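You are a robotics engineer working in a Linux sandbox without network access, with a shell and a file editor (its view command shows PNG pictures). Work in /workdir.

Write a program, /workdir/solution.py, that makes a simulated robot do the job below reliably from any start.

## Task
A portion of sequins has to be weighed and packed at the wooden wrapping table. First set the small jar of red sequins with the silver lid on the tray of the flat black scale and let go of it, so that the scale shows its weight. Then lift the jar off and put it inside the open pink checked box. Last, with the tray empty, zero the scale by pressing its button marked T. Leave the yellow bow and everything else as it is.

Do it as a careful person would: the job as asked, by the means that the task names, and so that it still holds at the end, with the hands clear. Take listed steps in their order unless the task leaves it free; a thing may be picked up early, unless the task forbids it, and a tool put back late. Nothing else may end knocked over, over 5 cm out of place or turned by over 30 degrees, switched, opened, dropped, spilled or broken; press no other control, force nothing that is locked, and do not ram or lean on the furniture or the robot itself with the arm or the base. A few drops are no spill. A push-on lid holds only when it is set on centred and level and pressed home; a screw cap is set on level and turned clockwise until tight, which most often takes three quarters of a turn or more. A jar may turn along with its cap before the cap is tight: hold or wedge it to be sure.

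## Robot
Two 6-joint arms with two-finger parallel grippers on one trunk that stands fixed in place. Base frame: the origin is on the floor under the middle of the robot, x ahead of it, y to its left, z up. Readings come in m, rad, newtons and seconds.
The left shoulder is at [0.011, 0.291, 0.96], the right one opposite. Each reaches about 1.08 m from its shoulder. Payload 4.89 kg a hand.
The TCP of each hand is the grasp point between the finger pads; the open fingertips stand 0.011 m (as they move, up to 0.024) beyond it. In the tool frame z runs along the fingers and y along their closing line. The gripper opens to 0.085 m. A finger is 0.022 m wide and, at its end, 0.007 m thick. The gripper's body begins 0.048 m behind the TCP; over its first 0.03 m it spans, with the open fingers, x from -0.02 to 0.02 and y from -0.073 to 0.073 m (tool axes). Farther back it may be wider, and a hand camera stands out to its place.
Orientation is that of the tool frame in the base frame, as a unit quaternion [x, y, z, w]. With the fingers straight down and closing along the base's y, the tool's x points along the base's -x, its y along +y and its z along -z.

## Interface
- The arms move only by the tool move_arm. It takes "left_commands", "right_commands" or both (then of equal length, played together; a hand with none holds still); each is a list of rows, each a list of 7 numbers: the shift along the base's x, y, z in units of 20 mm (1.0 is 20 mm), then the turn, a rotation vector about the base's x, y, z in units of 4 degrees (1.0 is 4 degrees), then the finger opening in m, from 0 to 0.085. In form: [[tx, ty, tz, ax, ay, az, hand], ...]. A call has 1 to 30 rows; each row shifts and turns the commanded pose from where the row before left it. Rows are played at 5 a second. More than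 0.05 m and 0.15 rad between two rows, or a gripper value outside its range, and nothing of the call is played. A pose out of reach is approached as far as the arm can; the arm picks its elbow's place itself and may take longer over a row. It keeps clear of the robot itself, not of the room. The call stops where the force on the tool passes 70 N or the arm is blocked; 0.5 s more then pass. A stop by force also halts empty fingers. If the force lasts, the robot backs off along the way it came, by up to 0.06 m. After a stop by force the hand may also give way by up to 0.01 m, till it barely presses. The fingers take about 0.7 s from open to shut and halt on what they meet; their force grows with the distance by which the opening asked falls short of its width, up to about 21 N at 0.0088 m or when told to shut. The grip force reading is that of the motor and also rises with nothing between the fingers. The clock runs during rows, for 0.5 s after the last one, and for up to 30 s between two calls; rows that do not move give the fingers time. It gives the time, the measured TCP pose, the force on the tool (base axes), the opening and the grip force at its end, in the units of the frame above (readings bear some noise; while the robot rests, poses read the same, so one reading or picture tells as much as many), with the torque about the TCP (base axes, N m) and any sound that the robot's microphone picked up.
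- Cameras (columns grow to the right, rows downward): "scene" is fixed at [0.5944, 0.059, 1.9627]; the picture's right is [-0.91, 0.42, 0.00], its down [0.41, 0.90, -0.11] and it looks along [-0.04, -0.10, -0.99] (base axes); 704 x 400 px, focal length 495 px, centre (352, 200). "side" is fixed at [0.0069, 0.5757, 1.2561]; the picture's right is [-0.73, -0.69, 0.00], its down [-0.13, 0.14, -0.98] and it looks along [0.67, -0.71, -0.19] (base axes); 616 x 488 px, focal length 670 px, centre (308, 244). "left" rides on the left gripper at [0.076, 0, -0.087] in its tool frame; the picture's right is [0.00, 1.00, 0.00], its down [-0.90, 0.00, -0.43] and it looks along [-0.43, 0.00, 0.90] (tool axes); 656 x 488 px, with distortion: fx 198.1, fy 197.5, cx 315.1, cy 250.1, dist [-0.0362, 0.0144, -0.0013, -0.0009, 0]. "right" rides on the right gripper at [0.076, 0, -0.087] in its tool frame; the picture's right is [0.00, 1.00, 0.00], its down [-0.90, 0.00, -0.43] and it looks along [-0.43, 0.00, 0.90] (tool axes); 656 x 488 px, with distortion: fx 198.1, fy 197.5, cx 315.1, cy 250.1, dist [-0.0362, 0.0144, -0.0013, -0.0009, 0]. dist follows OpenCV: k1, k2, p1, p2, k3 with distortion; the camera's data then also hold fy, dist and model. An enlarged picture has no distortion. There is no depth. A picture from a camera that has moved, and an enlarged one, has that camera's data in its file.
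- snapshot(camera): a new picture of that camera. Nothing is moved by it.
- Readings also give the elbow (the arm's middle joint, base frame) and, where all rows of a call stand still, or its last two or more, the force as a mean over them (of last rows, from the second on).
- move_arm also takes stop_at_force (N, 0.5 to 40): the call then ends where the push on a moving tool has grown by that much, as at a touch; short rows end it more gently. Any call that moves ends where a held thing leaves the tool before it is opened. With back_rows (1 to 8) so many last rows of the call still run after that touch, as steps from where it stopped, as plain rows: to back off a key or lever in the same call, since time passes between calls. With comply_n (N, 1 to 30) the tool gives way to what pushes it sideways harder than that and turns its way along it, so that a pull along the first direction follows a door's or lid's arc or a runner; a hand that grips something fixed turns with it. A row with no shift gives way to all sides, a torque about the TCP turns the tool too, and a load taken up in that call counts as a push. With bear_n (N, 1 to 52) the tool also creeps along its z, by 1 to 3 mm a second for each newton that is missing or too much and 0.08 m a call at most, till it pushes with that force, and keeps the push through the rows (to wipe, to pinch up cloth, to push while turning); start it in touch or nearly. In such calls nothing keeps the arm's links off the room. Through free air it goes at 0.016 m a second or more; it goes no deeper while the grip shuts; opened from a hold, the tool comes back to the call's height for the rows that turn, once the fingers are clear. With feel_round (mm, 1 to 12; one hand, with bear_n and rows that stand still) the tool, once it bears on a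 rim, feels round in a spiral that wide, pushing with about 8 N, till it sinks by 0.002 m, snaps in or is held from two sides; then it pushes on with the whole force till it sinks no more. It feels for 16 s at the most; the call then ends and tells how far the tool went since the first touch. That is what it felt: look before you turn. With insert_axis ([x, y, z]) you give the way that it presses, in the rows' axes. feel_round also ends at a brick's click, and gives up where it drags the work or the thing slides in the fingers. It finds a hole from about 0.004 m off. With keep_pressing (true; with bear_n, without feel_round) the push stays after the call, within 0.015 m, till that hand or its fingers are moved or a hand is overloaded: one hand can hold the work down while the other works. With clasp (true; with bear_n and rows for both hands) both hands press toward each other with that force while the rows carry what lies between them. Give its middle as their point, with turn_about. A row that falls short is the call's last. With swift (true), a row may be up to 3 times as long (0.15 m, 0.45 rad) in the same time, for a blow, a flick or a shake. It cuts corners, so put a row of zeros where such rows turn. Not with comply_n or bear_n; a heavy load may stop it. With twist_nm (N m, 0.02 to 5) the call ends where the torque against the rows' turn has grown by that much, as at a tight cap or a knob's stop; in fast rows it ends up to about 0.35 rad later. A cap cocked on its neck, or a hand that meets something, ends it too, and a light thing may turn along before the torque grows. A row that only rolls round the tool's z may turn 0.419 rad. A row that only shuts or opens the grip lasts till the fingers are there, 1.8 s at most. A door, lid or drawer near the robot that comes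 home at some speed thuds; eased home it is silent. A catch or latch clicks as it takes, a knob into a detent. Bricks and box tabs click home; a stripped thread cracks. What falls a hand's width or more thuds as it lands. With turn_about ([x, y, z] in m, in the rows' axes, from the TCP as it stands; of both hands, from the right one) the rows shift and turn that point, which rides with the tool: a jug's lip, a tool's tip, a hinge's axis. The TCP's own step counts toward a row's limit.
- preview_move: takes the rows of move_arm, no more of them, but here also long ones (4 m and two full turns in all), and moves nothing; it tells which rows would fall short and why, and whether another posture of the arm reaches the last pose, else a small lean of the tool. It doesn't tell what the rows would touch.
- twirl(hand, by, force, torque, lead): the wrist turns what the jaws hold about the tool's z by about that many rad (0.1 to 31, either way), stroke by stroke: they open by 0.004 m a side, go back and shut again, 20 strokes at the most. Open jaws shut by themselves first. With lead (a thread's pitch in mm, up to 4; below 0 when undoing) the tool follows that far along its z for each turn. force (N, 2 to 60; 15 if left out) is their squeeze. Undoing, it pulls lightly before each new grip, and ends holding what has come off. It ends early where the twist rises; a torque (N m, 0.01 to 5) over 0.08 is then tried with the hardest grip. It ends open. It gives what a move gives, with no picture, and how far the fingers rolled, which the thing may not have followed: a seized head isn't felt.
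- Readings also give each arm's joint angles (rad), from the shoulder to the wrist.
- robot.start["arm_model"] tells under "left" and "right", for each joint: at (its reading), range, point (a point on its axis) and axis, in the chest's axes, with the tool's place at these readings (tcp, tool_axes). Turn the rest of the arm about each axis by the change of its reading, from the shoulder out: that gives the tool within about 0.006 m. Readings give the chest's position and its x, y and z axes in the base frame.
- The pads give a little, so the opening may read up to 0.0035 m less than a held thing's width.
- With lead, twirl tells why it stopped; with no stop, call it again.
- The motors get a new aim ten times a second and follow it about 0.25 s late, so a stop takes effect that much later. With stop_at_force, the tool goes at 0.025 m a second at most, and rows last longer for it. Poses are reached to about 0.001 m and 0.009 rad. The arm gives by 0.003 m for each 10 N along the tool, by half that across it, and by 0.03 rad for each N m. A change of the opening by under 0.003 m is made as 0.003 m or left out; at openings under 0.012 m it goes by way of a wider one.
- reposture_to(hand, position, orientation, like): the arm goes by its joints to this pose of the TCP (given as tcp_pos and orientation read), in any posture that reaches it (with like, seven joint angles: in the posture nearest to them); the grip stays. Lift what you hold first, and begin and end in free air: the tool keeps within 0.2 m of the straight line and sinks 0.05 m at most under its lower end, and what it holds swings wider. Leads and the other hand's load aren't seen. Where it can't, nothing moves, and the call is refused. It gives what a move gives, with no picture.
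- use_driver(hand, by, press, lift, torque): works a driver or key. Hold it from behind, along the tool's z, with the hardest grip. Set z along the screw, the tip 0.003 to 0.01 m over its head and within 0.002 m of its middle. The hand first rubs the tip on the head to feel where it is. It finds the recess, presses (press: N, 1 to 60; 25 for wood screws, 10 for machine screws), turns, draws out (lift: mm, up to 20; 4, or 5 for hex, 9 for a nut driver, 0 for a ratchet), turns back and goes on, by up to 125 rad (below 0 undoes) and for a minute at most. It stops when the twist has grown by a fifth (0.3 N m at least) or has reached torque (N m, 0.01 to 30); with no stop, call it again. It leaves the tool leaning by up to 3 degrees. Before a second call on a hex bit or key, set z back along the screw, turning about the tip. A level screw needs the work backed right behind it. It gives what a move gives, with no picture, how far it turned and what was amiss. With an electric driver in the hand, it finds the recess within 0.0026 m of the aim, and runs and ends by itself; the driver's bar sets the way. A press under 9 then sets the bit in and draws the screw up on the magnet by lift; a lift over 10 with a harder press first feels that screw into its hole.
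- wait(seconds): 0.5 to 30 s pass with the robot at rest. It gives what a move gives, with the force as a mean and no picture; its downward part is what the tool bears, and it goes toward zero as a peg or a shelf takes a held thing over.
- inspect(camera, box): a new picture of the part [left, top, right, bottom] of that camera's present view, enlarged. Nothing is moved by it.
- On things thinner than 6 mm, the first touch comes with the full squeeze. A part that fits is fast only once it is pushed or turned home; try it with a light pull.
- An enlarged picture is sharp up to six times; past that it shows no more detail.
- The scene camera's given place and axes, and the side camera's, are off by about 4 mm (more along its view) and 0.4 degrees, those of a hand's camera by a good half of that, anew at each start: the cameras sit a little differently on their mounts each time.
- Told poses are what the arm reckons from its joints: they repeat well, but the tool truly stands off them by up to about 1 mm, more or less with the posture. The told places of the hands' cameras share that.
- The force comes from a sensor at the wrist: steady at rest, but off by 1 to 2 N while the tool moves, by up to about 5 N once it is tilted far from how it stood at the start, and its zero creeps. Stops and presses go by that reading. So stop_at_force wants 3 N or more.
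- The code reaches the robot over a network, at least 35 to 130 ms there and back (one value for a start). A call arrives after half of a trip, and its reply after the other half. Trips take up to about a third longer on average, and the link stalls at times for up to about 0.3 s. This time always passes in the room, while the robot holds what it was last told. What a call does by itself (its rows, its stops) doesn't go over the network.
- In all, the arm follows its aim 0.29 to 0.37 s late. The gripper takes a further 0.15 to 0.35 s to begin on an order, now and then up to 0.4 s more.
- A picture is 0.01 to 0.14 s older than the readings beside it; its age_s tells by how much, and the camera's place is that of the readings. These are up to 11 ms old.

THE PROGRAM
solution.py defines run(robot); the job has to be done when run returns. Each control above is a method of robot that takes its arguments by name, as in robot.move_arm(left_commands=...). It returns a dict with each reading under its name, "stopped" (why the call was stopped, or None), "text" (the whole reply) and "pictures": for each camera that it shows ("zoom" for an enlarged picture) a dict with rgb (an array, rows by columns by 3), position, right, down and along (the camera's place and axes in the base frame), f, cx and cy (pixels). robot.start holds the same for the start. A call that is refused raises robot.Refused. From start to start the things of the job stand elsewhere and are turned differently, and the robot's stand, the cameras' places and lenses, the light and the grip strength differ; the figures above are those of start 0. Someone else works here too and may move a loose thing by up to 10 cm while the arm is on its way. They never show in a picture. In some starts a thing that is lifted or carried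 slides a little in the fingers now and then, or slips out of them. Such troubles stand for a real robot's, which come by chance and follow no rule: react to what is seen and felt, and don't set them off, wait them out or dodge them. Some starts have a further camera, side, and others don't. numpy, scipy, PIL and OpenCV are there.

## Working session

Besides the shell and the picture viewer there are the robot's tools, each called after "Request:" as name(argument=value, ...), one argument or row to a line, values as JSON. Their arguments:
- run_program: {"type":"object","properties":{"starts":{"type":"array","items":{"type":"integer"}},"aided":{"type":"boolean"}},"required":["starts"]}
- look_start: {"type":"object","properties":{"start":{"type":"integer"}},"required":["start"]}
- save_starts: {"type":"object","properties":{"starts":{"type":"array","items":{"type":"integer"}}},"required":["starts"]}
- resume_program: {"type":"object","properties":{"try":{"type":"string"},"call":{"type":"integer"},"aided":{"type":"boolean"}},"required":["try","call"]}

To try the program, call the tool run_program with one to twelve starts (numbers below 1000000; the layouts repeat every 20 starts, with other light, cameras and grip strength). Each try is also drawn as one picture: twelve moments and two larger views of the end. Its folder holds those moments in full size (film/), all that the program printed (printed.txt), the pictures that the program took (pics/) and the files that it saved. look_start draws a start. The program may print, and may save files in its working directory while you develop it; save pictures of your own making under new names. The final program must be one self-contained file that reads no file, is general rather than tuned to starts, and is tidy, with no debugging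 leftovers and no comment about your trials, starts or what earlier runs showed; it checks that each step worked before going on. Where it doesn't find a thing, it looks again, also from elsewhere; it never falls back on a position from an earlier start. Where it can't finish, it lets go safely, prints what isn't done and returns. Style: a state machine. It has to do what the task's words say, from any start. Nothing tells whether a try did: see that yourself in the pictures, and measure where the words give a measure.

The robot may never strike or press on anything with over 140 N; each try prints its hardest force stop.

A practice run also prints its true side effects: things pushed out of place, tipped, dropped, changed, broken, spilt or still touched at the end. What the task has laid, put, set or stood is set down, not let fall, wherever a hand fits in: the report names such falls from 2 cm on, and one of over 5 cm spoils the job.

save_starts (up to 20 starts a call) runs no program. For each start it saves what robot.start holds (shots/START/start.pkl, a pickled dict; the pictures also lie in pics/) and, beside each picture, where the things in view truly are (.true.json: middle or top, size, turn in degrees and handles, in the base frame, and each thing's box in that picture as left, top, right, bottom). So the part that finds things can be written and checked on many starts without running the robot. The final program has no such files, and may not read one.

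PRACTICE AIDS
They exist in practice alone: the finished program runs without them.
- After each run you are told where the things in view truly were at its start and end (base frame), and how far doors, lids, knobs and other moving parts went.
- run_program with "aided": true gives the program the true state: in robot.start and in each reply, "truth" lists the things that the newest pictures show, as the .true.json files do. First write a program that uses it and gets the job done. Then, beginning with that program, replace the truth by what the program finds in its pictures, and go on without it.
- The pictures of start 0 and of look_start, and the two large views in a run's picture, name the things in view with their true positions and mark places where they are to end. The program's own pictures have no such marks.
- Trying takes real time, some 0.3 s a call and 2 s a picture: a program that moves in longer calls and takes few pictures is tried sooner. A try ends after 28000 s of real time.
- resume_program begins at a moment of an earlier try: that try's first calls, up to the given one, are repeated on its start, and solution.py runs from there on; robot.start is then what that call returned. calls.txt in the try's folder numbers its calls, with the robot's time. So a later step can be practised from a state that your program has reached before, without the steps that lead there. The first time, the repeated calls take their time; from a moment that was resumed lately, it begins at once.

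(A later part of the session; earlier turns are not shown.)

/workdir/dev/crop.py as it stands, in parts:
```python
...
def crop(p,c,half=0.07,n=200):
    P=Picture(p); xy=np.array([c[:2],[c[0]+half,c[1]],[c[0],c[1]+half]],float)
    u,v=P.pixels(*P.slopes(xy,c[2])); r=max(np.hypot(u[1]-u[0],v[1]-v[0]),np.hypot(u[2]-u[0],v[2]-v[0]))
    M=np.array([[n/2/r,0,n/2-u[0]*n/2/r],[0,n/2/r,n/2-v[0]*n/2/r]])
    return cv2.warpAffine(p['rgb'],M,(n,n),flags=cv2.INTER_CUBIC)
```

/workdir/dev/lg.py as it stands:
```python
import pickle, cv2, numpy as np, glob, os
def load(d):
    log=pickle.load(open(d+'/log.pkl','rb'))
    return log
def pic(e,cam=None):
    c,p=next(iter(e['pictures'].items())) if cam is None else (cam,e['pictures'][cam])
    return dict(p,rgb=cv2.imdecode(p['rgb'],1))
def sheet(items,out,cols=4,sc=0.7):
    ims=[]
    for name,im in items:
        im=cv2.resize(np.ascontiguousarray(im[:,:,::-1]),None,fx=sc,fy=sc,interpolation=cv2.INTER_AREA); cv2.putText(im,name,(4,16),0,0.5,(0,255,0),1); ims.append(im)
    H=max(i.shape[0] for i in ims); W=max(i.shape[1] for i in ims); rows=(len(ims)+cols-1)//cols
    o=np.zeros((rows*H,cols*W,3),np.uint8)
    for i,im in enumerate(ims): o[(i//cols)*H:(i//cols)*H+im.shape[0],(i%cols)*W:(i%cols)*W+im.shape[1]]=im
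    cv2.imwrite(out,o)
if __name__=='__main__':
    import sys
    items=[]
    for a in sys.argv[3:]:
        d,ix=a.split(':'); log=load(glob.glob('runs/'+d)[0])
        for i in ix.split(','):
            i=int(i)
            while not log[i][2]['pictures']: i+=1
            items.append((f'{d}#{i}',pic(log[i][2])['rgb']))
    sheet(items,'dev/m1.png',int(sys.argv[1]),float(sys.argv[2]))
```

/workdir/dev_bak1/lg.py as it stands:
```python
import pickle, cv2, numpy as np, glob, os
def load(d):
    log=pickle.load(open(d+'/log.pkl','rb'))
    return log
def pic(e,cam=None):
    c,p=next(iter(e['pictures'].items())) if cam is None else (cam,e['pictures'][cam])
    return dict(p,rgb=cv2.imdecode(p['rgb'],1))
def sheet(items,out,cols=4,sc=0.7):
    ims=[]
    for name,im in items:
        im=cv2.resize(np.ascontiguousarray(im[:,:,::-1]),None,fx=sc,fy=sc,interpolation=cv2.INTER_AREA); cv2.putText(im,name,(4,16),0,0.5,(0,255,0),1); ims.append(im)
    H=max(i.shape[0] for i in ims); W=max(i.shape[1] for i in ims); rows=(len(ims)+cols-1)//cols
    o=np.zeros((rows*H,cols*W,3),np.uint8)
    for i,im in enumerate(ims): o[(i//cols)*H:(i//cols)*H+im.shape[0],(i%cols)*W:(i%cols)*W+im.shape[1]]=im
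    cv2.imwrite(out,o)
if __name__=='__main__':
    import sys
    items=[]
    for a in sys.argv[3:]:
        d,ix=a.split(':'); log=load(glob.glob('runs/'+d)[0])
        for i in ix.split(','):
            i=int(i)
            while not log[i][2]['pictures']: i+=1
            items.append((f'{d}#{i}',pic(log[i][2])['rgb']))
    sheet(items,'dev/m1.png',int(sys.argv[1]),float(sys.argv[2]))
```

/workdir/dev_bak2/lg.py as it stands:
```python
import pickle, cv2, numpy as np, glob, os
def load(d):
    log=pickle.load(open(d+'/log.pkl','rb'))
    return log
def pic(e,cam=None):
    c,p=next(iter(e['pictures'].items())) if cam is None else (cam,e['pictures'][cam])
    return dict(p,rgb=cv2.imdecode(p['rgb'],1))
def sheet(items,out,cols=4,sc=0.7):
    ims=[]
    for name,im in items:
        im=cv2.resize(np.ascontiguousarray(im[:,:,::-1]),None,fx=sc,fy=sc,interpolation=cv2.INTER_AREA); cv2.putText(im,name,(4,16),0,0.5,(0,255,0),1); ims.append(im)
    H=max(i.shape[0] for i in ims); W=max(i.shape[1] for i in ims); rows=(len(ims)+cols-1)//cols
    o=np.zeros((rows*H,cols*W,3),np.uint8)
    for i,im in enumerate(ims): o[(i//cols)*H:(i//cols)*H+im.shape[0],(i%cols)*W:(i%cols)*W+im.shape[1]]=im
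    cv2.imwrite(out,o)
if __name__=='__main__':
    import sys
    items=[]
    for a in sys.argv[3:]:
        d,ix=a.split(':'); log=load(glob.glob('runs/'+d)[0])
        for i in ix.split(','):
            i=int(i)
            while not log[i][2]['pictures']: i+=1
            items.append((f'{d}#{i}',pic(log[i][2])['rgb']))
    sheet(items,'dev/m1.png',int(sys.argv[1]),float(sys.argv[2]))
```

Request:
run_program(
  starts=[210,211,212,213,214,215,216,217,218,219,222,228],
  aided=false,
)

```text
start 210: the program ran to its end; ended at 125 s after 110 calls; force stops 0; side effects: none; picture: runs/017_start210/film.png
truly, at the start (base frame, m): sequin jar middle [0.593, 0.027, 0.912], turned 6.0 degrees; postal scale pan top [0.768, 0.22, 0.898], turned -90.0 degrees; bow box middle [0.626, -0.28, 0.935], turned 9.0 degrees; postal scale tare button middle [0.664, 0.165, 0.899], slid to -0.0 (shut 0.0, open 0.002); glue stick middle [0.61, 0.39, 0.928], turned 90.0 degrees; envelope middle [0.627, -0.283, 0.889], turned 7.0 degrees; envelope middle [0.63, -0.278, 0.885], turned 9.0 degrees; postal scale middle [0.75, 0.22, 0.889], turned -90.0 degrees; brush glass middle [0.65, 0.53, 0.926], turned 90.0 degrees
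truly, at the end (base frame, m): sequin jar middle [0.641, -0.273, 0.923], turned 125.0 degrees; postal scale pan top [0.768, 0.22, 0.898], turned -90.0 degrees; bow box middle [0.626, -0.28, 0.935], turned 9.0 degrees; postal scale tare button middle [0.664, 0.165, 0.899], slid to -0.0 (shut 0.0, open 0.002); glue stick middle [0.61, 0.39, 0.928], turned 90.0 degrees; wooden plaque middle [0.58, -0.55, 0.889], turned 90.0 degrees; brush glass middle [0.65, 0.53, 0.926], turned 90.0 degrees; envelope middle [0.627, -0.283, 0.889], turned 7.0 degrees; envelope middle [0.63, -0.278, 0.885], turned 9.0 degrees; paint bottle middle [0.404, -0.857, 1.249], turned 179.0 degrees; paint bottle middle [0.463, -0.852, 1.249], turned 179.0 degrees; paint bottle middle [0.518, -0.861, 1.249], turned -173.0 degrees
truly, parts that move: postal scale tare button slides from 0 (shut) to 2 (open) mm: -0 at the start, -0 to 1.6 on the way, -0 at the end; spare keys drawer slides from 0 (shut) to 105 (open) mm: 0 at the start, 0 to 0 on the way, 0 at the end; rivets drawer slides from 0 (shut) to 105 (open) mm: 0 at the start, 0 to 0 on the way, 0 at the end; staples drawer slides from 0 (shut) to 105 (open) mm: 0 at the start, 0 to 0 on the way, 0 at the end; clips drawer slides from 0 (shut) to 105 (open) mm: 0 at the start, 0 to 0 on the way, 0 at the end; pegs drawer slides from 0 (shut) to 105 (open) mm: 0 at the start, 0 to 0 on the way, 0 at the end; dowels drawer slides from 0 (shut) to 105 (open) mm: 0 at the start, 0 to 0 on the way, 0 at the end; chains drawer slides from 0 (shut) to 105 (open) mm: -0 at the start, -0 to -0 on the way, -0 at the end
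Jar weighed and packed, scale zeroed.

start 211: the program ran to its end; ended at 113 s after 94 calls; force stops 0; side effects: none; picture: runs/017_start211/film.png
truly, at the start (base frame, m): sequin jar middle [0.587, 0.132, 0.912], turned 25.0 degrees; postal scale pan top [0.768, 0.27, 0.898], turned -90.0 degrees; bow box middle [0.67, -0.179, 0.935], turned 159.0 degrees; postal scale tare button middle [0.664, 0.215, 0.899], slid to -0.0 (shut 0.0, open 0.002); glue stick middle [0.61, 0.44, 0.928], turned 90.0 degrees; postal scale middle [0.75, 0.27, 0.889], turned -90.0 degrees; envelope middle [0.671, -0.176, 0.889], turned 158.0 degrees
truly, at the end (base frame, m): sequin jar middle [0.67, -0.176, 0.923], turned 162.0 degrees; postal scale pan top [0.768, 0.27, 0.898], turned -90.0 degrees; bow box middle [0.67, -0.179, 0.935], turned 159.0 degrees; postal scale tare button middle [0.664, 0.215, 0.899], slid to -0.0 (shut 0.0, open 0.002); glue stick middle [0.61, 0.44, 0.928], turned 90.0 degrees; wooden plaque middle [0.58, -0.5, 0.889], turned 90.0 degrees; brush glass middle [0.65, 0.58, 0.926], turned 90.0 degrees; lid middle [0.63, 0.7, 0.979], turned 90.0 degrees; paste jar middle [0.63, 0.7, 0.931], turned 90.0 degrees
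truly, parts that move: postal scale tare button slides from 0 (shut) to 2 (open) mm: -0 at the start, -0 to 1.6 on the way, -0 at the end; pegs drawer slides from 0 (shut) to 105 (open) mm: 0 at the start, 0 to 0 on the way, 0 at the end; chains drawer slides from 0 (shut) to 105 (open) mm: -0 at the start, -0 to -0 on the way, -0 at the end; corks drawer slides from 0 (shut) to 105 (open) mm: 0 at the start, 0 to 0 on the way, 0 at the end; bumpers drawer slides from 0 (shut) to 105 (open) mm: 0 at the start, 0 to 0 on the way, 0 at the end; springs drawer slides from 0 (shut) to 105 (open) mm: -0 at the start, -0 to -0 on the way, -0 at the end; bulbs drawer slides from 0 (shut) to 105 (open) mm: 0 at the start, 0 to 0 on the way, 0 at the end; hearts drawer slides from 0 (shut) to 105 (open) mm: -0 at the start, -0 to -0 on the way, -0 at the end
Jar weighed and packed, scale zeroed.

start 212: the program ran to its end; ended at 117 s after 91 calls; force stops 0; side effects: none; picture: runs/017_start212/film.png
truly, at the start (base frame, m): sequin jar middle [0.62, 0.058, 0.912], turned 172.0 degrees; postal scale pan top [0.768, 0.22, 0.898], turned -90.0 degrees; bow box middle [0.69, -0.117, 0.935], turned -83.0 degrees; postal scale tare button middle [0.664, 0.165, 0.899], slid to -0.0 (shut 0.0, open 0.002)
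truly, at the end (base frame, m): sequin jar middle [0.697, -0.119, 0.923], turned -18.0 degrees; postal scale pan top [0.768, 0.22, 0.898], turned -90.0 degrees; bow box middle [0.69, -0.117, 0.935], turned -82.0 degrees; postal scale tare button middle [0.664, 0.165, 0.899], slid to -0.0 (shut 0.0, open 0.002); glue stick middle [0.61, 0.39, 0.928], turned 90.0 degrees; wooden plaque middle [0.58, -0.55, 0.889], turned 90.0 degrees; lid middle [0.63, 0.65, 0.979], turned 90.0 degrees; brush glass middle [0.65, 0.53, 0.926], turned 90.0 degrees; paste jar middle [0.63, 0.65, 0.931], turned 90.0 degrees; paint bottle middle [0.404, -0.857, 1.249], turned 179.0 degrees; paint bottle middle [0.463, -0.852, 1.249], turned 179.0 degrees; paint bottle middle [0.304, -0.861, 1.249], turned 174.0 degrees; paint bottle middle [0.518, -0.861, 1.249], turned -173.0 degrees; paint bottle middle [0.252, -0.854, 1.249], turned 179.0 degrees
truly, parts that move: postal scale tare button slides from 0 (shut) to 2 (open) mm: -0 at the start, -0 to 1.7 on the way, -0 at the end; spare keys drawer slides from 0 (shut) to 105 (open) mm: 0 at the start, 0 to 0 on the way, 0 at the end; staples drawer slides from 0 (shut) to 105 (open) mm: 0 at the start, 0 to 0 on the way, 0 at the end; springs drawer slides from 0 (shut) to 105 (open) mm: -0 at the start, -0 to -0 on the way, -0 at the end; bulbs drawer slides from 0 (shut) to 105 (open) mm: 0 at the start, 0 to 0 on the way, 0 at the end; cable ties drawer slides from 0 (shut) to 105 (open) mm: 0 at the start, 0 to 0 on the way, 0 at the end; nuts drawer slides from 0 (shut) to 105 (open) mm: 0 at the start, 0 to 0 on the way, 0 at the end; chains drawer slides from 0 (shut) to 105 (open) mm: -0 at the start, -0 to -0 on the way, -0 at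 the end
Jar weighed and packed, scale zeroed.

start 213: the program ran to its end; ended at 128 s after 99 calls; force stops 0; side effects: none; picture: runs/017_start213/film.png
truly, at the start (base frame, m): sequin jar middle [0.749, 0.003, 0.912], turned -97.0 degrees; postal scale pan top [0.768, 0.22, 0.898], turned -90.0 degrees; bow box middle [0.681, -0.29, 0.935], turned 105.0 degrees; postal scale tare button middle [0.664, 0.165, 0.899], slid to -0.0 (shut 0.0, open 0.002); glue stick middle [0.61, 0.39, 0.928], turned 90.0 degrees; postal scale middle [0.75, 0.22, 0.889], turned -90.0 degrees; brush glass middle [0.65, 0.53, 0.926], turned 90.0 degrees
truly, at the end (base frame, m): sequin jar middle [0.675, -0.264, 0.923], turned -97.0 degrees; postal scale pan top [0.768, 0.22, 0.898], turned -90.0 degrees; bow box middle [0.681, -0.29, 0.935], turned 105.0 degrees; postal scale tare button middle [0.664, 0.165, 0.899], slid to -0.0 (shut 0.0, open 0.002); glue stick middle [0.61, 0.39, 0.928], turned 90.0 degrees; wooden plaque middle [0.58, -0.55, 0.889], turned 90.0 degrees; brush glass middle [0.65, 0.53, 0.926], turned 90.0 degrees; envelope middle [0.684, -0.289, 0.889], turned 104.0 degrees; envelope middle [0.679, -0.286, 0.885], turned 105.0 degrees
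truly, parts that move: postal scale tare button slides from 0 (shut) to 2 (open) mm: -0 at the start, -0 to 1.6 on the way, -0 at the end; spare keys drawer slides from 0 (shut) to 105 (open) mm: 0 at the start, 0 to 0 on the way, 0 at the end; staples drawer slides from 0 (shut) to 105 (open) mm: 0 at the start, 0 to 0 on the way, 0 at the end; rivets drawer slides from 0 (shut) to 105 (open) mm: 0 at the start, 0 to 0 on the way, 0 at the end; clips drawer slides from 0 (shut) to 105 (open) mm: 0 at the start, 0 to 0 on the way, 0 at the end; screw eyes drawer slides from 0 (shut) to 105 (open) mm: 0 at the start, 0 to 0 on the way, 0 at the end; pegs drawer slides from 0 (shut) to 105 (open) mm: 0 at the start, 0 to 0 on the way, 0 at the end; dowels drawer slides from 0 (shut) to 105 (open) mm: 0 at the start, 0 to 0 on the way, 0 at the end
Jar weighed and packed, scale zeroed.

start 214: the program ran to its end; ended at 129 s after 101 calls; force stops 0; side effects: none; picture: runs/017_start214/film.png
truly, at the start (base frame, m): sequin jar middle [0.571, 0.109, 0.912], turned -14.0 degrees; postal scale pan top [0.768, 0.27, 0.898], turned -90.0 degrees; bow box middle [0.749, -0.226, 0.935], turned -174.0 degrees; postal scale tare button middle [0.664, 0.215, 0.899], slid to -0.0 (shut 0.0, open 0.002); glue stick middle [0.61, 0.44, 0.928], turned 90.0 degrees
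truly, at the end (base frame, m): sequin jar middle [0.777, -0.224, 0.923], turned -33.0 degrees; postal scale pan top [0.768, 0.27, 0.898], turned -90.0 degrees; bow box middle [0.749, -0.226, 0.935], turned -173.0 degrees; postal scale tare button middle [0.664, 0.215, 0.899], slid to -0.0 (shut 0.0, open 0.002); glue stick middle [0.61, 0.44, 0.928], turned 90.0 degrees; wooden plaque middle [0.58, -0.5, 0.889], turned 90.0 degrees; paint bottle middle [0.404, -0.807, 1.249], turned 179.0 degrees; paint bottle middle [0.463, -0.802, 1.249], turned 179.0 degrees; brush glass middle [0.65, 0.58, 0.926], turned 90.0 degrees; paint bottle middle [0.304, -0.811, 1.249], turned 174.0 degrees; lid middle [0.63, 0.7, 0.979], turned 90.0 degrees; paint bottle middle [0.518, -0.811, 1.249], turned -173.0 degrees; paint bottle middle [0.252, -0.804, 1.249], turned 179.0 degrees; paste jar middle [0.63, 0.7, 0.931], turned 90.0 degrees; paint bottle middle [0.623, -0.809, 1.249], turned 173.0 degrees; bead jar middle [0.34, -0.892, 1.232], turned -175.0 degrees
truly, parts that move: postal scale tare button slides from 0 (shut) to 2 (open) mm: -0 at the start, -0 to 1.7 on the way, -0 at the end; rivets drawer slides from 0 (shut) to 105 (open) mm: 0 at the start, 0 to 0 on the way, 0 at the end; spare keys drawer slides from 0 (shut) to 105 (open) mm: 0 at the start, 0 to 0 on the way, 0 at the end; pegs drawer slides from 0 (shut) to 105 (open) mm: 0 at the start, 0 to 0 on the way, 0 at the end; clips drawer slides from 0 (shut) to 105 (open) mm: 0 at the start, 0 to 0 on the way, 0 at the end; dowels drawer slides from 0 (shut) to 105 (open) mm: 0 at the start, 0 to 0 on the way, 0 at the end; staples drawer slides from 0 (shut) to 105 (open) mm: 0 at the start, 0 to 0 on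 the way, 0 at the end; chains drawer slides from 0 (shut) to 105 (open) mm: -0 at the start, -0 to -0 on the way, -0 at the end
Jar weighed and packed, scale zeroed.

start 215: the program ran to its end; ended at 137 s after 102 calls; force stops 0; side effects: none; picture: runs/017_start215/film.png
truly, at the start (base frame, m): sequin jar middle [0.587, 0.015, 0.912], turned -159.0 degrees; postal scale pan top [0.768, 0.22, 0.898], turned -90.0 degrees; bow box middle [0.708, -0.147, 0.935], turned 91.0 degrees; postal scale tare button middle [0.664, 0.165, 0.899], slid to -0.0 (shut 0.0, open 0.002); envelope middle [0.711, -0.147, 0.889], turned 90.0 degrees; envelope middle [0.707, -0.143, 0.885], turned 91.0 degrees; glue stick middle [0.61, 0.39, 0.928], turned 90.0 degrees
truly, at the end (base frame, m): sequin jar middle [0.707, -0.145, 0.923], turned -29.0 degrees; postal scale pan top [0.768, 0.22, 0.898], turned -90.0 degrees; bow box middle [0.708, -0.147, 0.935], turned 91.0 degrees; postal scale tare button middle [0.664, 0.165, 0.899], slid to -0.0 (shut 0.0, open 0.002); glue stick middle [0.61, 0.39, 0.928], turned 90.0 degrees; wooden plaque middle [0.58, -0.55, 0.889], turned 90.0 degrees; lid middle [0.63, 0.65, 0.979], turned 90.0 degrees; brush glass middle [0.65, 0.53, 0.926], turned 90.0 degrees; paste jar middle [0.63, 0.65, 0.931], turned 90.0 degrees; paint bottle middle [0.518, -0.861, 1.249], turned -173.0 degrees
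truly, parts that move: postal scale tare button slides from 0 (shut) to 2 (open) mm: -0 at the start, -0 to 1.6 on the way, -0 at the end; spare keys drawer slides from 0 (shut) to 105 (open) mm: 0 at the start, 0 to 0 on the way, 0 at the end; staples drawer slides from 0 (shut) to 105 (open) mm: 0 at the start, 0 to 0 on the way, 0 at the end; rivets drawer slides from 0 (shut) to 105 (open) mm: 0 at the start, 0 to 0 on the way, 0 at the end; screw eyes drawer slides from 0 (shut) to 105 (open) mm: 0 at the start, 0 to 0 on the way, 0 at the end; fuses drawer slides from 0 (shut) to 105 (open) mm: 0 at the start, 0 to 0 on the way, 0 at the end; clips drawer slides from 0 (shut) to 105 (open) mm: 0 at the start, 0 to 0 on the way, 0 at the end; pegs drawer slides from 0 (shut) to 105 (open) mm: 0 at the start, 0 to 0 on the way, 0 at the end
Jar weighed and packed, scale zeroed.

start 216: the program ran to its end; ended at 149 s after 110 calls; force stops 0; side effects: none; picture: runs/017_start216/film.png
truly, at the start (base frame, m): sequin jar middle [0.78, -0.06, 0.912], turned 155.0 degrees; postal scale pan top [0.768, 0.22, 0.898], turned -90.0 degrees; bow box middle [0.727, -0.305, 0.935], turned 17.0 degrees; postal scale tare button middle [0.664, 0.165, 0.899], slid to -0.0 (shut 0.0, open 0.002); envelope middle [0.728, -0.308, 0.889], turned 16.0 degrees; envelope middle [0.731, -0.303, 0.885], turned 18.0 degrees
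truly, at the end (base frame, m): sequin jar middle [0.758, -0.3, 0.923], turned 162.0 degrees; postal scale pan top [0.768, 0.22, 0.898], turned -90.0 degrees; bow box middle [0.727, -0.305, 0.935], turned 17.0 degrees; postal scale tare button middle [0.664, 0.165, 0.899], slid to -0.0 (shut 0.0, open 0.002); glue stick middle [0.61, 0.39, 0.928], turned 90.0 degrees; wooden plaque middle [0.58, -0.55, 0.889], turned 90.0 degrees; lid middle [0.63, 0.65, 0.979], turned 90.0 degrees; brush glass middle [0.65, 0.53, 0.926], turned 90.0 degrees; paste jar middle [0.63, 0.65, 0.931], turned 90.0 degrees; paint bottle middle [0.404, -0.857, 1.249], turned 179.0 degrees; paint bottle middle [0.463, -0.852, 1.249], turned 179.0 degrees; paint bottle middle [0.304, -0.861, 1.249], turned 174.0 degrees; paint bottle middle [0.518, -0.861, 1.249], turned -173.0 degrees
truly, parts that move: postal scale tare button slides from 0 (shut) to 2 (open) mm: -0 at the start, -0 to 1.7 on the way, -0 at the end; spare keys drawer slides from 0 (shut) to 105 (open) mm: 0 at the start, 0 to 0 on the way, 0 at the end; staples drawer slides from 0 (shut) to 105 (open) mm: 0 at the start, 0 to 0 on the way, 0 at the end; hearts drawer slides from 0 (shut) to 105 (open) mm: -0 at the start, -0 to -0 on the way, -0 at the end; pom poms drawer slides from 0 (shut) to 105 (open) mm: 0 at the start, 0 to 0 on the way, 0 at the end; screw eyes drawer slides from 0 (shut) to 105 (open) mm: 0 at the start, 0 to 0 on the way, 0 at the end; rivets drawer slides from 0 (shut) to 105 (open) mm: 0 at the start, 0 to 0 on the way, 0 at the end; pegs drawer slides from 0 (shut) to 105 (open) mm: 0 at the start, 0 to 0 on the way, 0 at the end
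Jar weighed and packed, scale zeroed.

start 217: the program ran to its end; ended at 143 s after 110 calls; force stops 0; side effects: none; picture: runs/017_start217/film.png
truly, at the start (base frame, m): sequin jar middle [0.661, 0.026, 0.912], turned 63.0 degrees; postal scale pan top [0.768, 0.17, 0.898], turned -90.0 degrees; bow box middle [0.734, -0.235, 0.935], turned 169.0 degrees; postal scale tare button middle [0.664, 0.115, 0.899], slid to -0.0 (shut 0.0, open 0.002)
truly, at the end (base frame, m): sequin jar middle [0.783, -0.226, 0.923], turned 16.0 degrees; postal scale pan top [0.768, 0.17, 0.898], turned -90.0 degrees; bow box middle [0.734, -0.235, 0.935], turned 169.0 degrees; postal scale tare button middle [0.664, 0.115, 0.899], slid to -0.0 (shut 0.0, open 0.002); lid middle [0.63, 0.6, 0.979], turned 90.0 degrees; glue stick middle [0.61, 0.34, 0.928], turned 90.0 degrees; brush glass middle [0.65, 0.48, 0.926], turned 90.0 degrees; wooden plaque middle [0.58, -0.6, 0.889], turned 90.0 degrees; paste jar middle [0.63, 0.6, 0.931], turned 90.0 degrees
truly, parts that move: postal scale tare button slides from 0 (shut) to 2 (open) mm: -0 at the start, -0 to 1.6 on the way, -0 at the end; rivets drawer slides from 0 (shut) to 105 (open) mm: 0 at the start, 0 to 0 on the way, 0 at the end; spare keys drawer slides from 0 (shut) to 105 (open) mm: 0 at the start, 0 to 0 on the way, 0 at the end; clips drawer slides from 0 (shut) to 105 (open) mm: 0 at the start, 0 to 0 on the way, 0 at the end; staples drawer slides from 0 (shut) to 105 (open) mm: 0 at the start, 0 to 0 on the way, 0 at the end; pegs drawer slides from 0 (shut) to 105 (open) mm: 0 at the start, 0 to 0 on the way, 0 at the end; chains drawer slides from 0 (shut) to 105 (open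) mm: -0 at the start, -0 to -0 on the way, -0 at the end; dowels drawer slides from 0 (shut) to 105 (open) mm: 0 at the start, 0 to 0 on the way, 0 at the end
Jar weighed and packed, scale zeroed.

start 218: the program ran to its end; ended at 124 s after 98 calls; force stops 0; side effects: none; picture: runs/017_start218/film.png
truly, at the start (base frame, m): sequin jar middle [0.577, 0.114, 0.912], turned -71.0 degrees; postal scale pan top [0.768, 0.22, 0.898], turned -90.0 degrees; bow box middle [0.679, -0.222, 0.935], turned -151.0 degrees; postal scale tare button middle [0.664, 0.165, 0.899], slid to -0.0 (shut 0.0, open 0.002)
truly, at the end (base frame, m): sequin jar middle [0.704, -0.214, 0.923], turned -83.0 degrees; postal scale pan top [0.768, 0.22, 0.898], turned -90.0 degrees; bow box middle [0.679, -0.222, 0.935], turned -151.0 degrees; postal scale tare button middle [0.664, 0.165, 0.899], slid to -0.0 (shut 0.0, open 0.002); glue stick middle [0.61, 0.39, 0.928], turned 90.0 degrees; wooden plaque middle [0.58, -0.55, 0.889], turned 90.0 degrees; lid middle [0.63, 0.65, 0.979], turned 90.0 degrees; brush glass middle [0.65, 0.53, 0.926], turned 90.0 degrees; paste jar middle [0.63, 0.65, 0.931], turned 90.0 degrees
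truly, parts that move: postal scale tare button slides from 0 (shut) to 2 (open) mm: -0 at the start, -0 to 1.6 on the way, -0 at the end; spare keys drawer slides from 0 (shut) to 105 (open) mm: 0 at the start, 0 to 0 on the way, 0 at the end; rivets drawer slides from 0 (shut) to 105 (open) mm: 0 at the start, 0 to 0 on the way, 0 at the end; pegs drawer slides from 0 (shut) to 105 (open) mm: 0 at the start, 0 to 0 on the way, 0 at the end; clips drawer slides from 0 (shut) to 105 (open) mm: 0 at the start, 0 to 0 on the way, 0 at the end; chains drawer slides from 0 (shut) to 105 (open) mm: -0 at the start, -0 to -0 on the way, -0 at the end; dowels drawer slides from 0 (shut) to 105 (open) mm: 0 at the start, 0 to 0 on the way, 0 at the end; bumpers drawer slides from 0 (shut) to 105 (open) mm: 0 at the start, 0 to 0 on the way, 0 at the end
Jar weighed and packed, scale zeroed.

start 219: the program ran to its end; ended at 122 s after 98 calls; force stops 0; side effects: none; picture: runs/017_start219/film.png
truly, at the start (base frame, m): sequin jar middle [0.623, 0.064, 0.912], turned -122.0 degrees; postal scale pan top [0.768, 0.22, 0.898], turned -90.0 degrees; bow box middle [0.631, -0.139, 0.935], turned -9.0 degrees; postal scale tare button middle [0.664, 0.165, 0.899], slid to -0.0 (shut 0.0, open 0.002); envelope middle [0.631, -0.142, 0.889], turned -10.0 degrees; envelope middle [0.635, -0.138, 0.885], turned -8.0 degrees; glue stick middle [0.61, 0.39, 0.928], turned 90.0 degrees
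truly, at the end (base frame, m): sequin jar middle [0.638, -0.141, 0.923], turned 78.0 degrees; postal scale pan top [0.768, 0.22, 0.898], turned -90.0 degrees; bow box middle [0.631, -0.139, 0.935], turned -9.0 degrees; postal scale tare button middle [0.664, 0.165, 0.899], slid to -0.0 (shut 0.0, open 0.002); glue stick middle [0.61, 0.39, 0.928], turned 90.0 degrees; wooden plaque middle [0.58, -0.55, 0.889], turned 90.0 degrees; lid middle [0.63, 0.65, 0.979], turned 90.0 degrees; brush glass middle [0.65, 0.53, 0.926], turned 90.0 degrees; paste jar middle [0.63, 0.65, 0.931], turned 90.0 degrees
truly, parts that move: postal scale tare button slides from 0 (shut) to 2 (open) mm: -0 at the start, -0 to 1.7 on the way, -0 at the end; spare keys drawer slides from 0 (shut) to 105 (open) mm: 0 at the start, 0 to 0 on the way, 0 at the end; rivets drawer slides from 0 (shut) to 105 (open) mm: 0 at the start, 0 to 0 on the way, 0 at the end; staples drawer slides from 0 (shut) to 105 (open) mm: 0 at the start, 0 to 0 on the way, 0 at the end; clips drawer slides from 0 (shut) to 105 (open) mm: 0 at the start, 0 to 0 on the way, 0 at the end; pegs drawer slides from 0 (shut) to 105 (open) mm: 0 at the start, 0 to 0 on the way, 0 at the end; chains drawer slides from 0 (shut) to 105 (open) mm: -0 at the start, -0 to -0 on the way, -0 at the end; bumpers drawer slides from 0 (shut) to 105 (open) mm: 0 at the start, 0 to 0 on the way, 0 at the end
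Jar weighed and packed, scale zeroed.

start 222: the program ran to its end; ended at 138 s after 111 calls; force stops 0; side effects: none; picture: runs/017_start222/film.png
truly, at the start (base frame, m): sequin jar middle [0.591, 0.145, 0.912], turned -107.0 degrees; postal scale pan top [0.768, 0.22, 0.898], turned -90.0 degrees; bow box middle [0.682, -0.287, 0.935], turned 147.0 degrees; postal scale tare button middle [0.664, 0.165, 0.899], slid to -0.0 (shut 0.0, open 0.002); envelope middle [0.683, -0.284, 0.889], turned 146.0 degrees; envelope middle [0.678, -0.286, 0.885], turned 148.0 degrees; glue stick middle [0.61, 0.39, 0.928], turned 90.0 degrees
truly, at the end (base frame, m): sequin jar middle [0.703, -0.295, 0.923], turned -50.0 degrees; postal scale pan top [0.768, 0.22, 0.898], turned -90.0 degrees; bow box middle [0.682, -0.288, 0.935], turned 147.0 degrees; postal scale tare button middle [0.664, 0.165, 0.899], slid to -0.0 (shut 0.0, open 0.002); glue stick middle [0.61, 0.39, 0.928], turned 90.0 degrees; wooden plaque middle [0.58, -0.55, 0.889], turned 90.0 degrees; lid middle [0.63, 0.65, 0.979], turned 90.0 degrees; brush glass middle [0.65, 0.53, 0.926], turned 90.0 degrees; paste jar middle [0.63, 0.65, 0.931], turned 90.0 degrees; paint bottle middle [0.404, -0.857, 1.249], turned 179.0 degrees; paint bottle middle [0.463, -0.852, 1.249], turned 179.0 degrees; paint bottle middle [0.304, -0.861, 1.249], turned 174.0 degrees; envelope middle [0.678, -0.286, 0.885], turned 148.0 degrees; paint bottle middle [0.518, -0.861, 1.249], turned -173.0 degrees; envelope middle [0.683, -0.285, 0.889], turned 146.0 degrees; paint bottle middle [0.252, -0.854, 1.249], turned 179.0 degrees
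truly, parts that move: postal scale tare button slides from 0 (shut) to 2 (open) mm: -0 at the start, -0 to 1.6 on the way, -0 at the end; pegs drawer slides from 0 (shut) to 105 (open) mm: 0 at the start, 0 to 0 on the way, 0 at the end; chains drawer slides from 0 (shut) to 105 (open) mm: -0 at the start, -0 to -0 on the way, -0 at the end; bumpers drawer slides from 0 (shut) to 105 (open) mm: 0 at the start, 0 to 0 on the way, 0 at the end; corks drawer slides from 0 (shut) to 105 (open) mm: 0 at the start, 0 to 0 on the way, 0 at the end; dowels drawer slides from 0 (shut) to 105 (open) mm: 0 at the start, 0 to 0 on the way, 0 at the end; bulbs drawer slides from 0 (shut) to 105 (open) mm: 0 at the start, 0 to 0 on the way, 0 at the end; rivets drawer slides from 0 (shut) to 105 (open) mm: 0 at the start, 0 to 0 on the way, 0 at the end
Jar weighed and packed, scale zeroed.

start 228: the program ran to its end; ended at 119 s after 89 calls; force stops 0; side effects: none; picture: runs/017_start228/film.png
truly, at the start (base frame, m): sequin jar middle [0.76, 0.075, 0.912], turned -105.0 degrees; postal scale pan top [0.768, 0.22, 0.898], turned -90.0 degrees; bow box middle [0.707, -0.218, 0.935], turned 172.0 degrees; postal scale tare button middle [0.664, 0.165, 0.899], slid to -0.0 (shut 0.0, open 0.002); glue stick middle [0.61, 0.39, 0.928], turned 90.0 degrees; postal scale middle [0.75, 0.22, 0.889], turned -90.0 degrees; brush glass middle [0.65, 0.53, 0.926], turned 90.0 degrees
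truly, at the end (base frame, m): sequin jar middle [0.73, -0.219, 0.923], turned 117.0 degrees; postal scale pan top [0.768, 0.22, 0.898], turned -90.0 degrees; bow box middle [0.707, -0.218, 0.935], turned 172.0 degrees; postal scale tare button middle [0.664, 0.165, 0.899], slid to -0.0 (shut 0.0, open 0.002); glue stick middle [0.61, 0.39, 0.928], turned 90.0 degrees; wooden plaque middle [0.58, -0.55, 0.889], turned 90.0 degrees; lid middle [0.63, 0.65, 0.979], turned 90.0 degrees; brush glass middle [0.65, 0.53, 0.926], turned 90.0 degrees; paste jar middle [0.63, 0.65, 0.931], turned 90.0 degrees
truly, parts that move: postal scale tare button slides from 0 (shut) to 2 (open) mm: -0 at the start, -0 to 1.7 on the way, -0 at the end; rivets drawer slides from 0 (shut) to 105 (open) mm: 0 at the start, 0 to 0 on the way, 0 at the end; spare keys drawer slides from 0 (shut) to 105 (open) mm: 0 at the start, 0 to 0 on the way, 0 at the end; clips drawer slides from 0 (shut) to 105 (open) mm: 0 at the start, 0 to 0 on the way, 0 at the end; staples drawer slides from 0 (shut) to 105 (open) mm: 0 at the start, 0 to 0 on the way, 0 at the end; pegs drawer slides from 0 (shut) to 105 (open) mm: 0 at the start, 0 to 0 on the way, 0 at the end; dowels drawer slides from 0 (shut) to 105 (open) mm: 0 at the start, 0 to 0 on the way, 0 at the end; knobs drawer slides from 0 (shut) to 105 (open) mm: 0 at the start, 0 to 0 on the way, 0 at the end
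Jar weighed and packed, scale zeroed.
```

```bash
cd /workdir; ls runs/017_start210/pics | head -50; ls runs/017_start210/pics | wc -l; head -20 runs/017_start210/calls.txt; for d in runs/017_*; do echo $d $(ls $d/pics | grep zoom | grep png); done
```

```text
000_left.json
000_left.png
000_right.json
000_right.png
000_scene.json
000_scene.png
000_side.json
000_side.png
005_left.json
005_left.png
007_scene.json
007_scene.png
008_scene.json
008_scene.png
012_left.json
012_left.png
014_left.json
014_left.png
018_left.json
018_left.png
020_left.json
020_left.png
022_left.json
022_left.png
025_left.json
025_left.png
027_left.json
027_left.png
029_left.json
029_left.png
032_left.json
032_left.png
034_left.json
034_left.png
036_left.json
036_left.png
038_left.json
038_left.png
039_scene.json
039_scene.png
041_left.json
041_left.png
045_left.json
045_left.png
047_left.json
047_left.png
048_zoom.json
048_zoom.png
051_left.json
051_left.png
116
1 2.1 s move_arm
2 4.6 s move_arm
3 8.1 s move_arm
4 8.1 s snapshot
5 12.1 s move_arm
6 12.1 s snapshot
7 12.6 s snapshot
8 16.4 s move_arm
9 17.7 s move_arm
10 17.8 s snapshot
11 20.6 s move_arm
12 20.7 s snapshot
13 21.9 s move_arm
14 24.8 s move_arm
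15 24.9 s snapshot
16 27.3 s move_arm
17 27.3 s snapshot
18 28.3 s move_arm
19 28.4 s snapshot
20 30.0 s move_arm
runs/017_start210 048_zoom.png 112_zoom.png 115_zoom.png 125_zoom.png 127_zoom.png
runs/017_start211 049_zoom.png 095_zoom.png 098_zoom.png 108_zoom.png 110_zoom.png
runs/017_start212 048_zoom.png 092_zoom.png 095_zoom.png 105_zoom.png 107_zoom.png
runs/017_start213 047_zoom.png 102_zoom.png 105_zoom.png 115_zoom.png 117_zoom.png
runs/017_start214 051_zoom.png 103_zoom.png 107_zoom.png 116_zoom.png 118_zoom.png
runs/017_start215 062_zoom.png 105_zoom.png 108_zoom.png 118_zoom.png 120_zoom.png
runs/017_start216 059_zoom.png 115_zoom.png 118_zoom.png 128_zoom.png 130_zoom.png
runs/017_start217 045_zoom.png 115_zoom.png 118_zoom.png 128_zoom.png 130_zoom.png
runs/017_start218 051_zoom.png 101_zoom.png 104_zoom.png 114_zoom.png 116_zoom.png
runs/017_start219 054_zoom.png 101_zoom.png 104_zoom.png 114_zoom.png 116_zoom.png
runs/017_start222 047_zoom.png 114_zoom.png 117_zoom.png 127_zoom.png 129_zoom.png
runs/017_start228 043_zoom.png 091_zoom.png 094_zoom.png 104_zoom.png 106_zoom.png
```

```bash
cd /workdir; cat runs/017_start210/calls.txt | cut -c1-200 | sed -n 20,120p
```

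```text
20 30.0 s move_arm
21 30.1 s snapshot
22 31.9 s move_arm
23 31.9 s snapshot
24 33.7 s move_arm
25 33.8 s snapshot
26 35.0 s move_arm
27 35.1 s snapshot
28 36.3 s move_arm
29 36.4 s snapshot
30 38.1 s move_arm
31 38.2 s snapshot
32 39.2 s move_arm
33 39.3 s snapshot
34 39.5 s snapshot
35 41.0 s move_arm
36 41.0 s snapshot
37 42.9 s move_arm
38 44.6 s move_arm
39 44.6 s snapshot
40 48.0 s wait
41 48.1 s snapshot
42 48.2 s inspect
43 50.8 s move_arm
44 50.9 s snapshot
45 53.8 s move_arm
46 53.8 s snapshot
47 55.1 s move_arm
48 58.2 s move_arm
49 58.2 s snapshot
50 60.8 s move_arm
51 60.9 s snapshot
52 61.9 s move_arm
53 62.0 s snapshot
54 64.8 s move_arm
55 64.8 s snapshot
56 65.9 s move_arm
57 66.0 s snapshot
58 67.5 s move_arm
59 67.5 s snapshot
60 68.6 s move_arm
61 68.7 s snapshot
62 69.9 s move_arm
63 70.0 s snapshot
64 71.2 s move_arm
65 71.3 s snapshot
66 72.4 s move_arm
67 72.4 s snapshot
68 74.0 s move_arm
69 74.1 s snapshot
70 75.4 s move_arm
71 75.4 s snapshot
72 77.9 s move_arm
73 78.0 s snapshot
74 80.0 s move_arm
75 80.1 s snapshot
76 81.5 s move_arm
77 81.6 s snapshot
78 83.2 s move_arm
79 83.3 s snapshot
80 83.5 s snapshot
81 85.0 s move_arm
82 85.0 s snapshot
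83 85.2 s snapshot
84 89.8 s move_arm
85 89.8 s snapshot
86 90.0 s snapshot
87 96.7 s move_arm
88 98.6 s move_arm
89 98.7 s snapshot
90 100.5 s move_arm
91 102.2 s move_arm
92 102.3 s snapshot
93 109.3 s move_arm
94 110.4 s move_arm
95 111.3 s move_arm
96 111.3 s snapshot
97 111.4 s inspect
98 113.5 s move_arm
99 113.5 s snapshot
100 113.6 s inspect
101 115.1 s move_arm
102 117.1 s move_arm
103 118.8 s move_arm
104 120.8 s wait
105 120.9 s snapshot
106 124.2 s move_arm
107 124.3 s snapshot
108 124.4 s inspect
109 124.5 s snapshot
110 124.6 s inspect
```

```bash
cd /workdir; cat > dev/verify.py <<'E'
import sys,glob,os
from PIL import Image, ImageDraw
runs=sorted(glob.glob(sys.argv[1]+'*'))
W,H=240,170
cols=4
sheet=Image.new('RGB',(W*cols*2,H*((len(runs)+1)//2)),'white')
for i,d in enumerate(runs):
    z=sorted(glob.glob(d+'/pics/*_zoom.png'))
    n=int(os.path.basename(z[0])[:3])
    allp=sorted(glob.glob(d+'/pics/*.png'))
    before=[p for p in allp if int(os.path.basename(p)[:3])==n-1][0]
    for j,p in enumerate([before,z[0],z[-2],z[-1]]):
        im=Image.open(p).convert('RGB'); im.thumbnail((W,H))
        x,y=(i%2)*W*cols+j*W,(i//2)*H
        sheet.paste(im,(x,y)); ImageDraw.Draw(sheet).text((x+2,y+2),d[-3:]+' '+os.path.basename(p)[:-4],fill='yellow')
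sheet.save('dev/m1.png')
E
python3 dev/verify.py runs/017_
```

```text
(no output)
```

View /workdir/dev/m1.png

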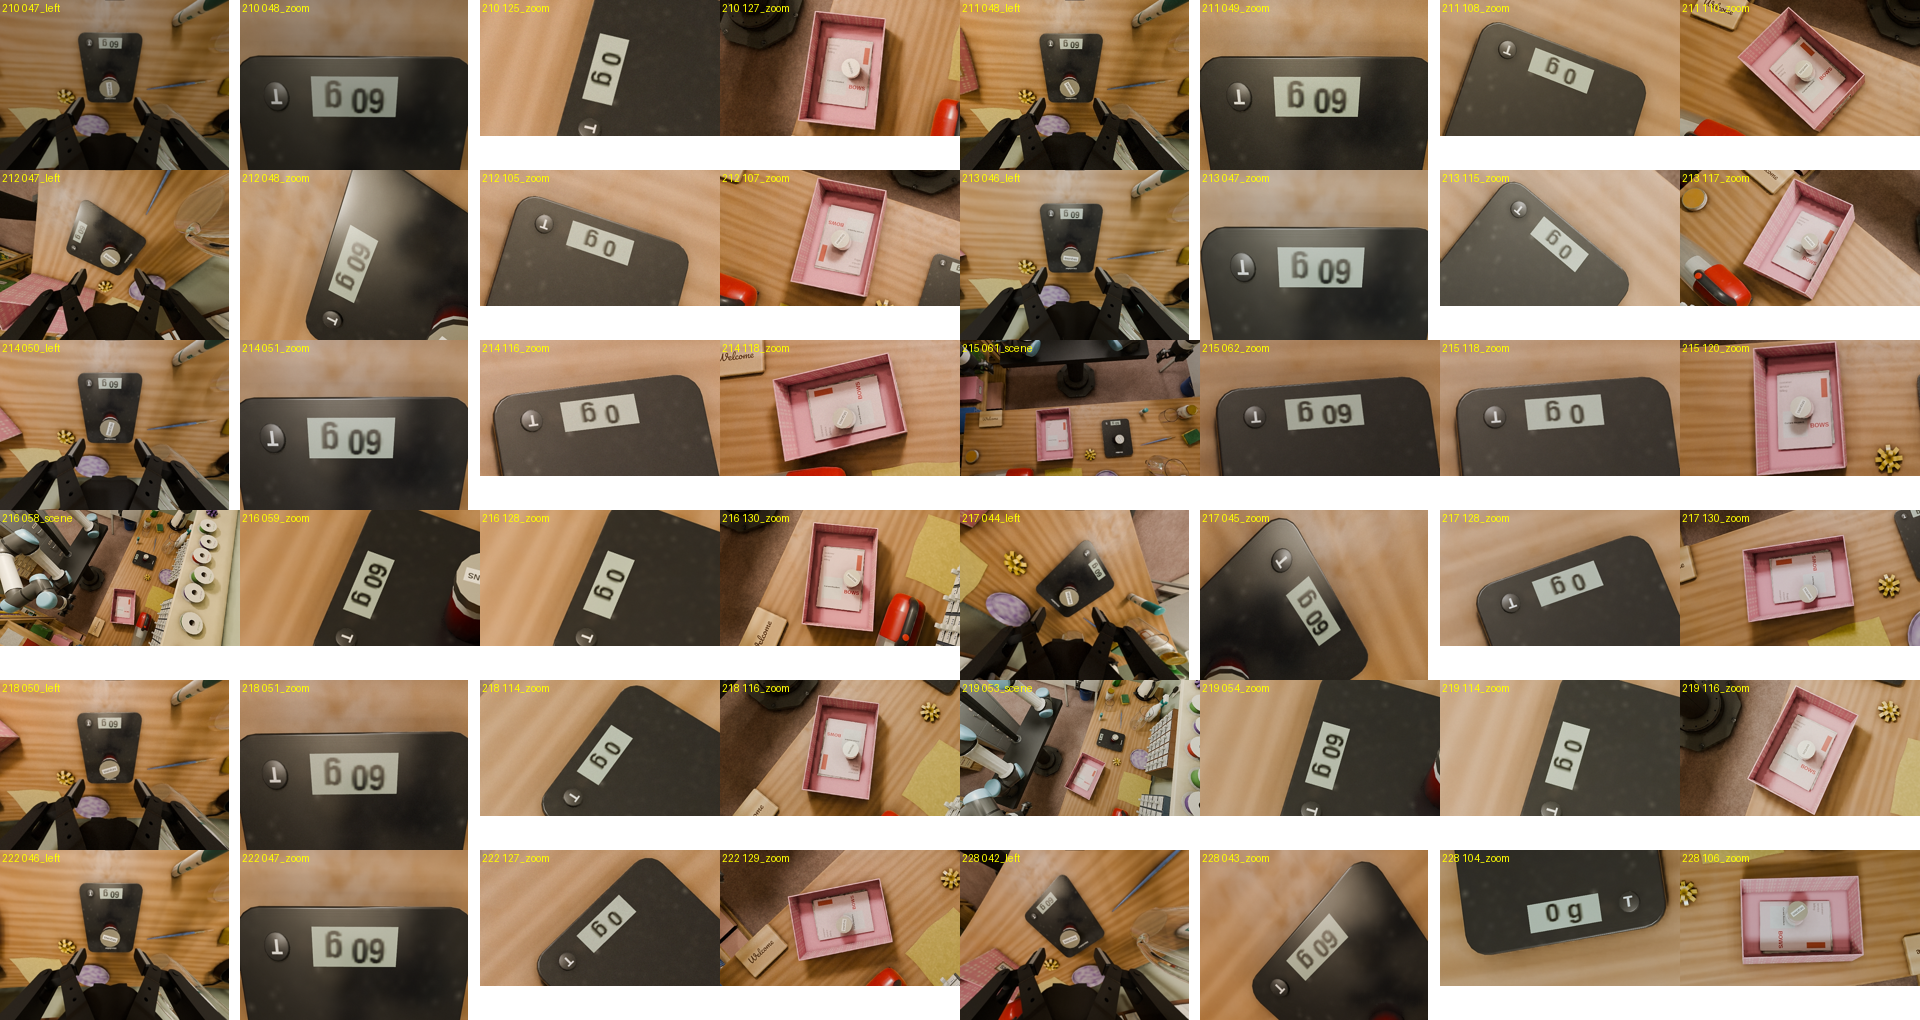

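```bash
cd /workdir; cat runs/017_start210/pics/020_left.json; echo; cat runs/017_start210/printed.txt; cat dev/data.py; cat runs/015_start208/printed.txt
```

```text
{"position": [0.5136, 0.0278, 1.0042], "right": [-0.0043, 1.0, -0.0013], "down": [0.9035, 0.0044, 0.4286], "along": [0.4286, 0.0007, -0.9035], "f": 198.1, "cx": 315.1, "cy": 250.1, "fy": 197.5, "dist": [-0.0362, 0.0144, -0.0013, -0.0009, 0], "model": "radial", "age_s": 0.031}
Jar weighed and packed, scale zeroed.
import sys, pickle, glob, numpy as np, cv2
sys.path.insert(0,'/workdir/dev')
from lg import load, pic
from summ import truth
def code(*parts):
    g={}
    exec(''.join(open(f'/workdir/dev/{p}.py').read() for p in parts),g); return g
SHOTS=list(range(40))+list(range(1040,1060))
def shot(n):
    return pickle.load(open(f'/workdir/shots/{n}/start.pkl','rb')), truth(n)
def logged(pattern):
    for d in sorted(glob.glob('/workdir/runs/'+pattern)):
        T={}; last=None
        for i,(name,kw,e) in enumerate(load(d)):
            for t in e.get('truth') or []: T[t['name']]=t
            if 'left_tcp_pos' in e: last=e
            if name in('snapshot','inspect'):
                yield d.split('/')[-1],i,name,kw['camera'],pic(e),dict(T),last
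Jar weighed and packed, scale zeroed.
```

View /workdir/runs/015_start208/film.png

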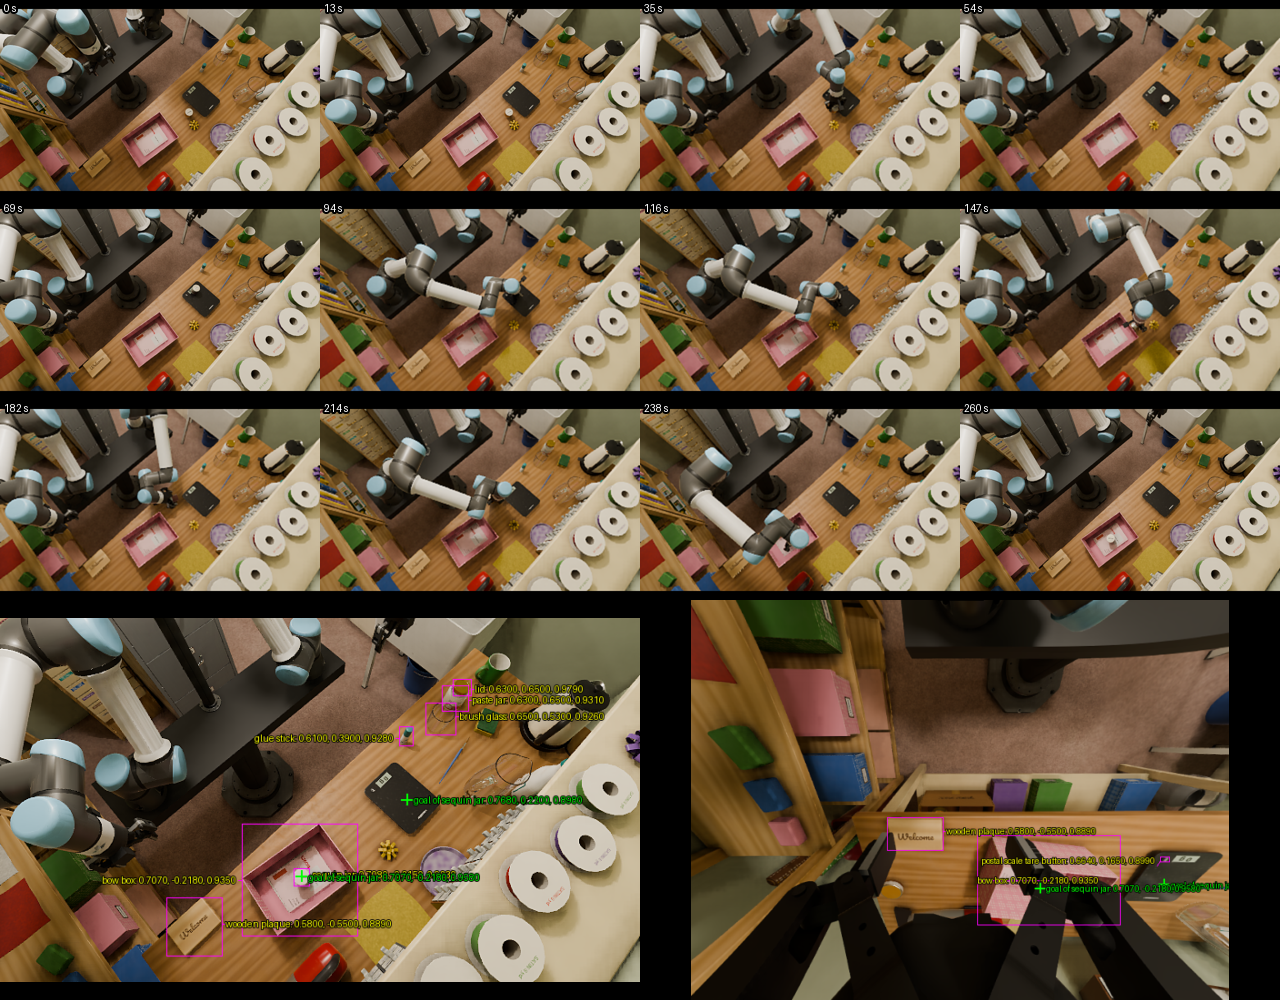

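```bash
cd /workdir; cat > dev/seq.py <<'E'
import sys,glob,os
from PIL import Image, ImageDraw
d,a,b=sys.argv[1],int(sys.argv[2]),int(sys.argv[3])
ps=[p for p in sorted(glob.glob(d+'/pics/*.png')) if a<=int(os.path.basename(p)[:3])<=b]
W,H=240,178; cols=8
sheet=Image.new('RGB',(W*cols,H*((len(ps)+cols-1)//cols)),'white')
for i,p in enumerate(ps):
    im=Image.open(p).convert('RGB')
    if 'left' in p or 'right' in p: im=im.crop((130,40,500,315))
    im.thumbnail((W,H)); x,y=(i%cols)*W,(i//cols)*H
    sheet.paste(im,(x,y)); ImageDraw.Draw(sheet).text((x+2,y+2),os.path.basename(p)[:-4],fill='yellow')
sheet.save('dev/m1.png'); print(len(ps))
E
python3 dev/seq.py runs/015_start208 40 150
```

```text
43
```

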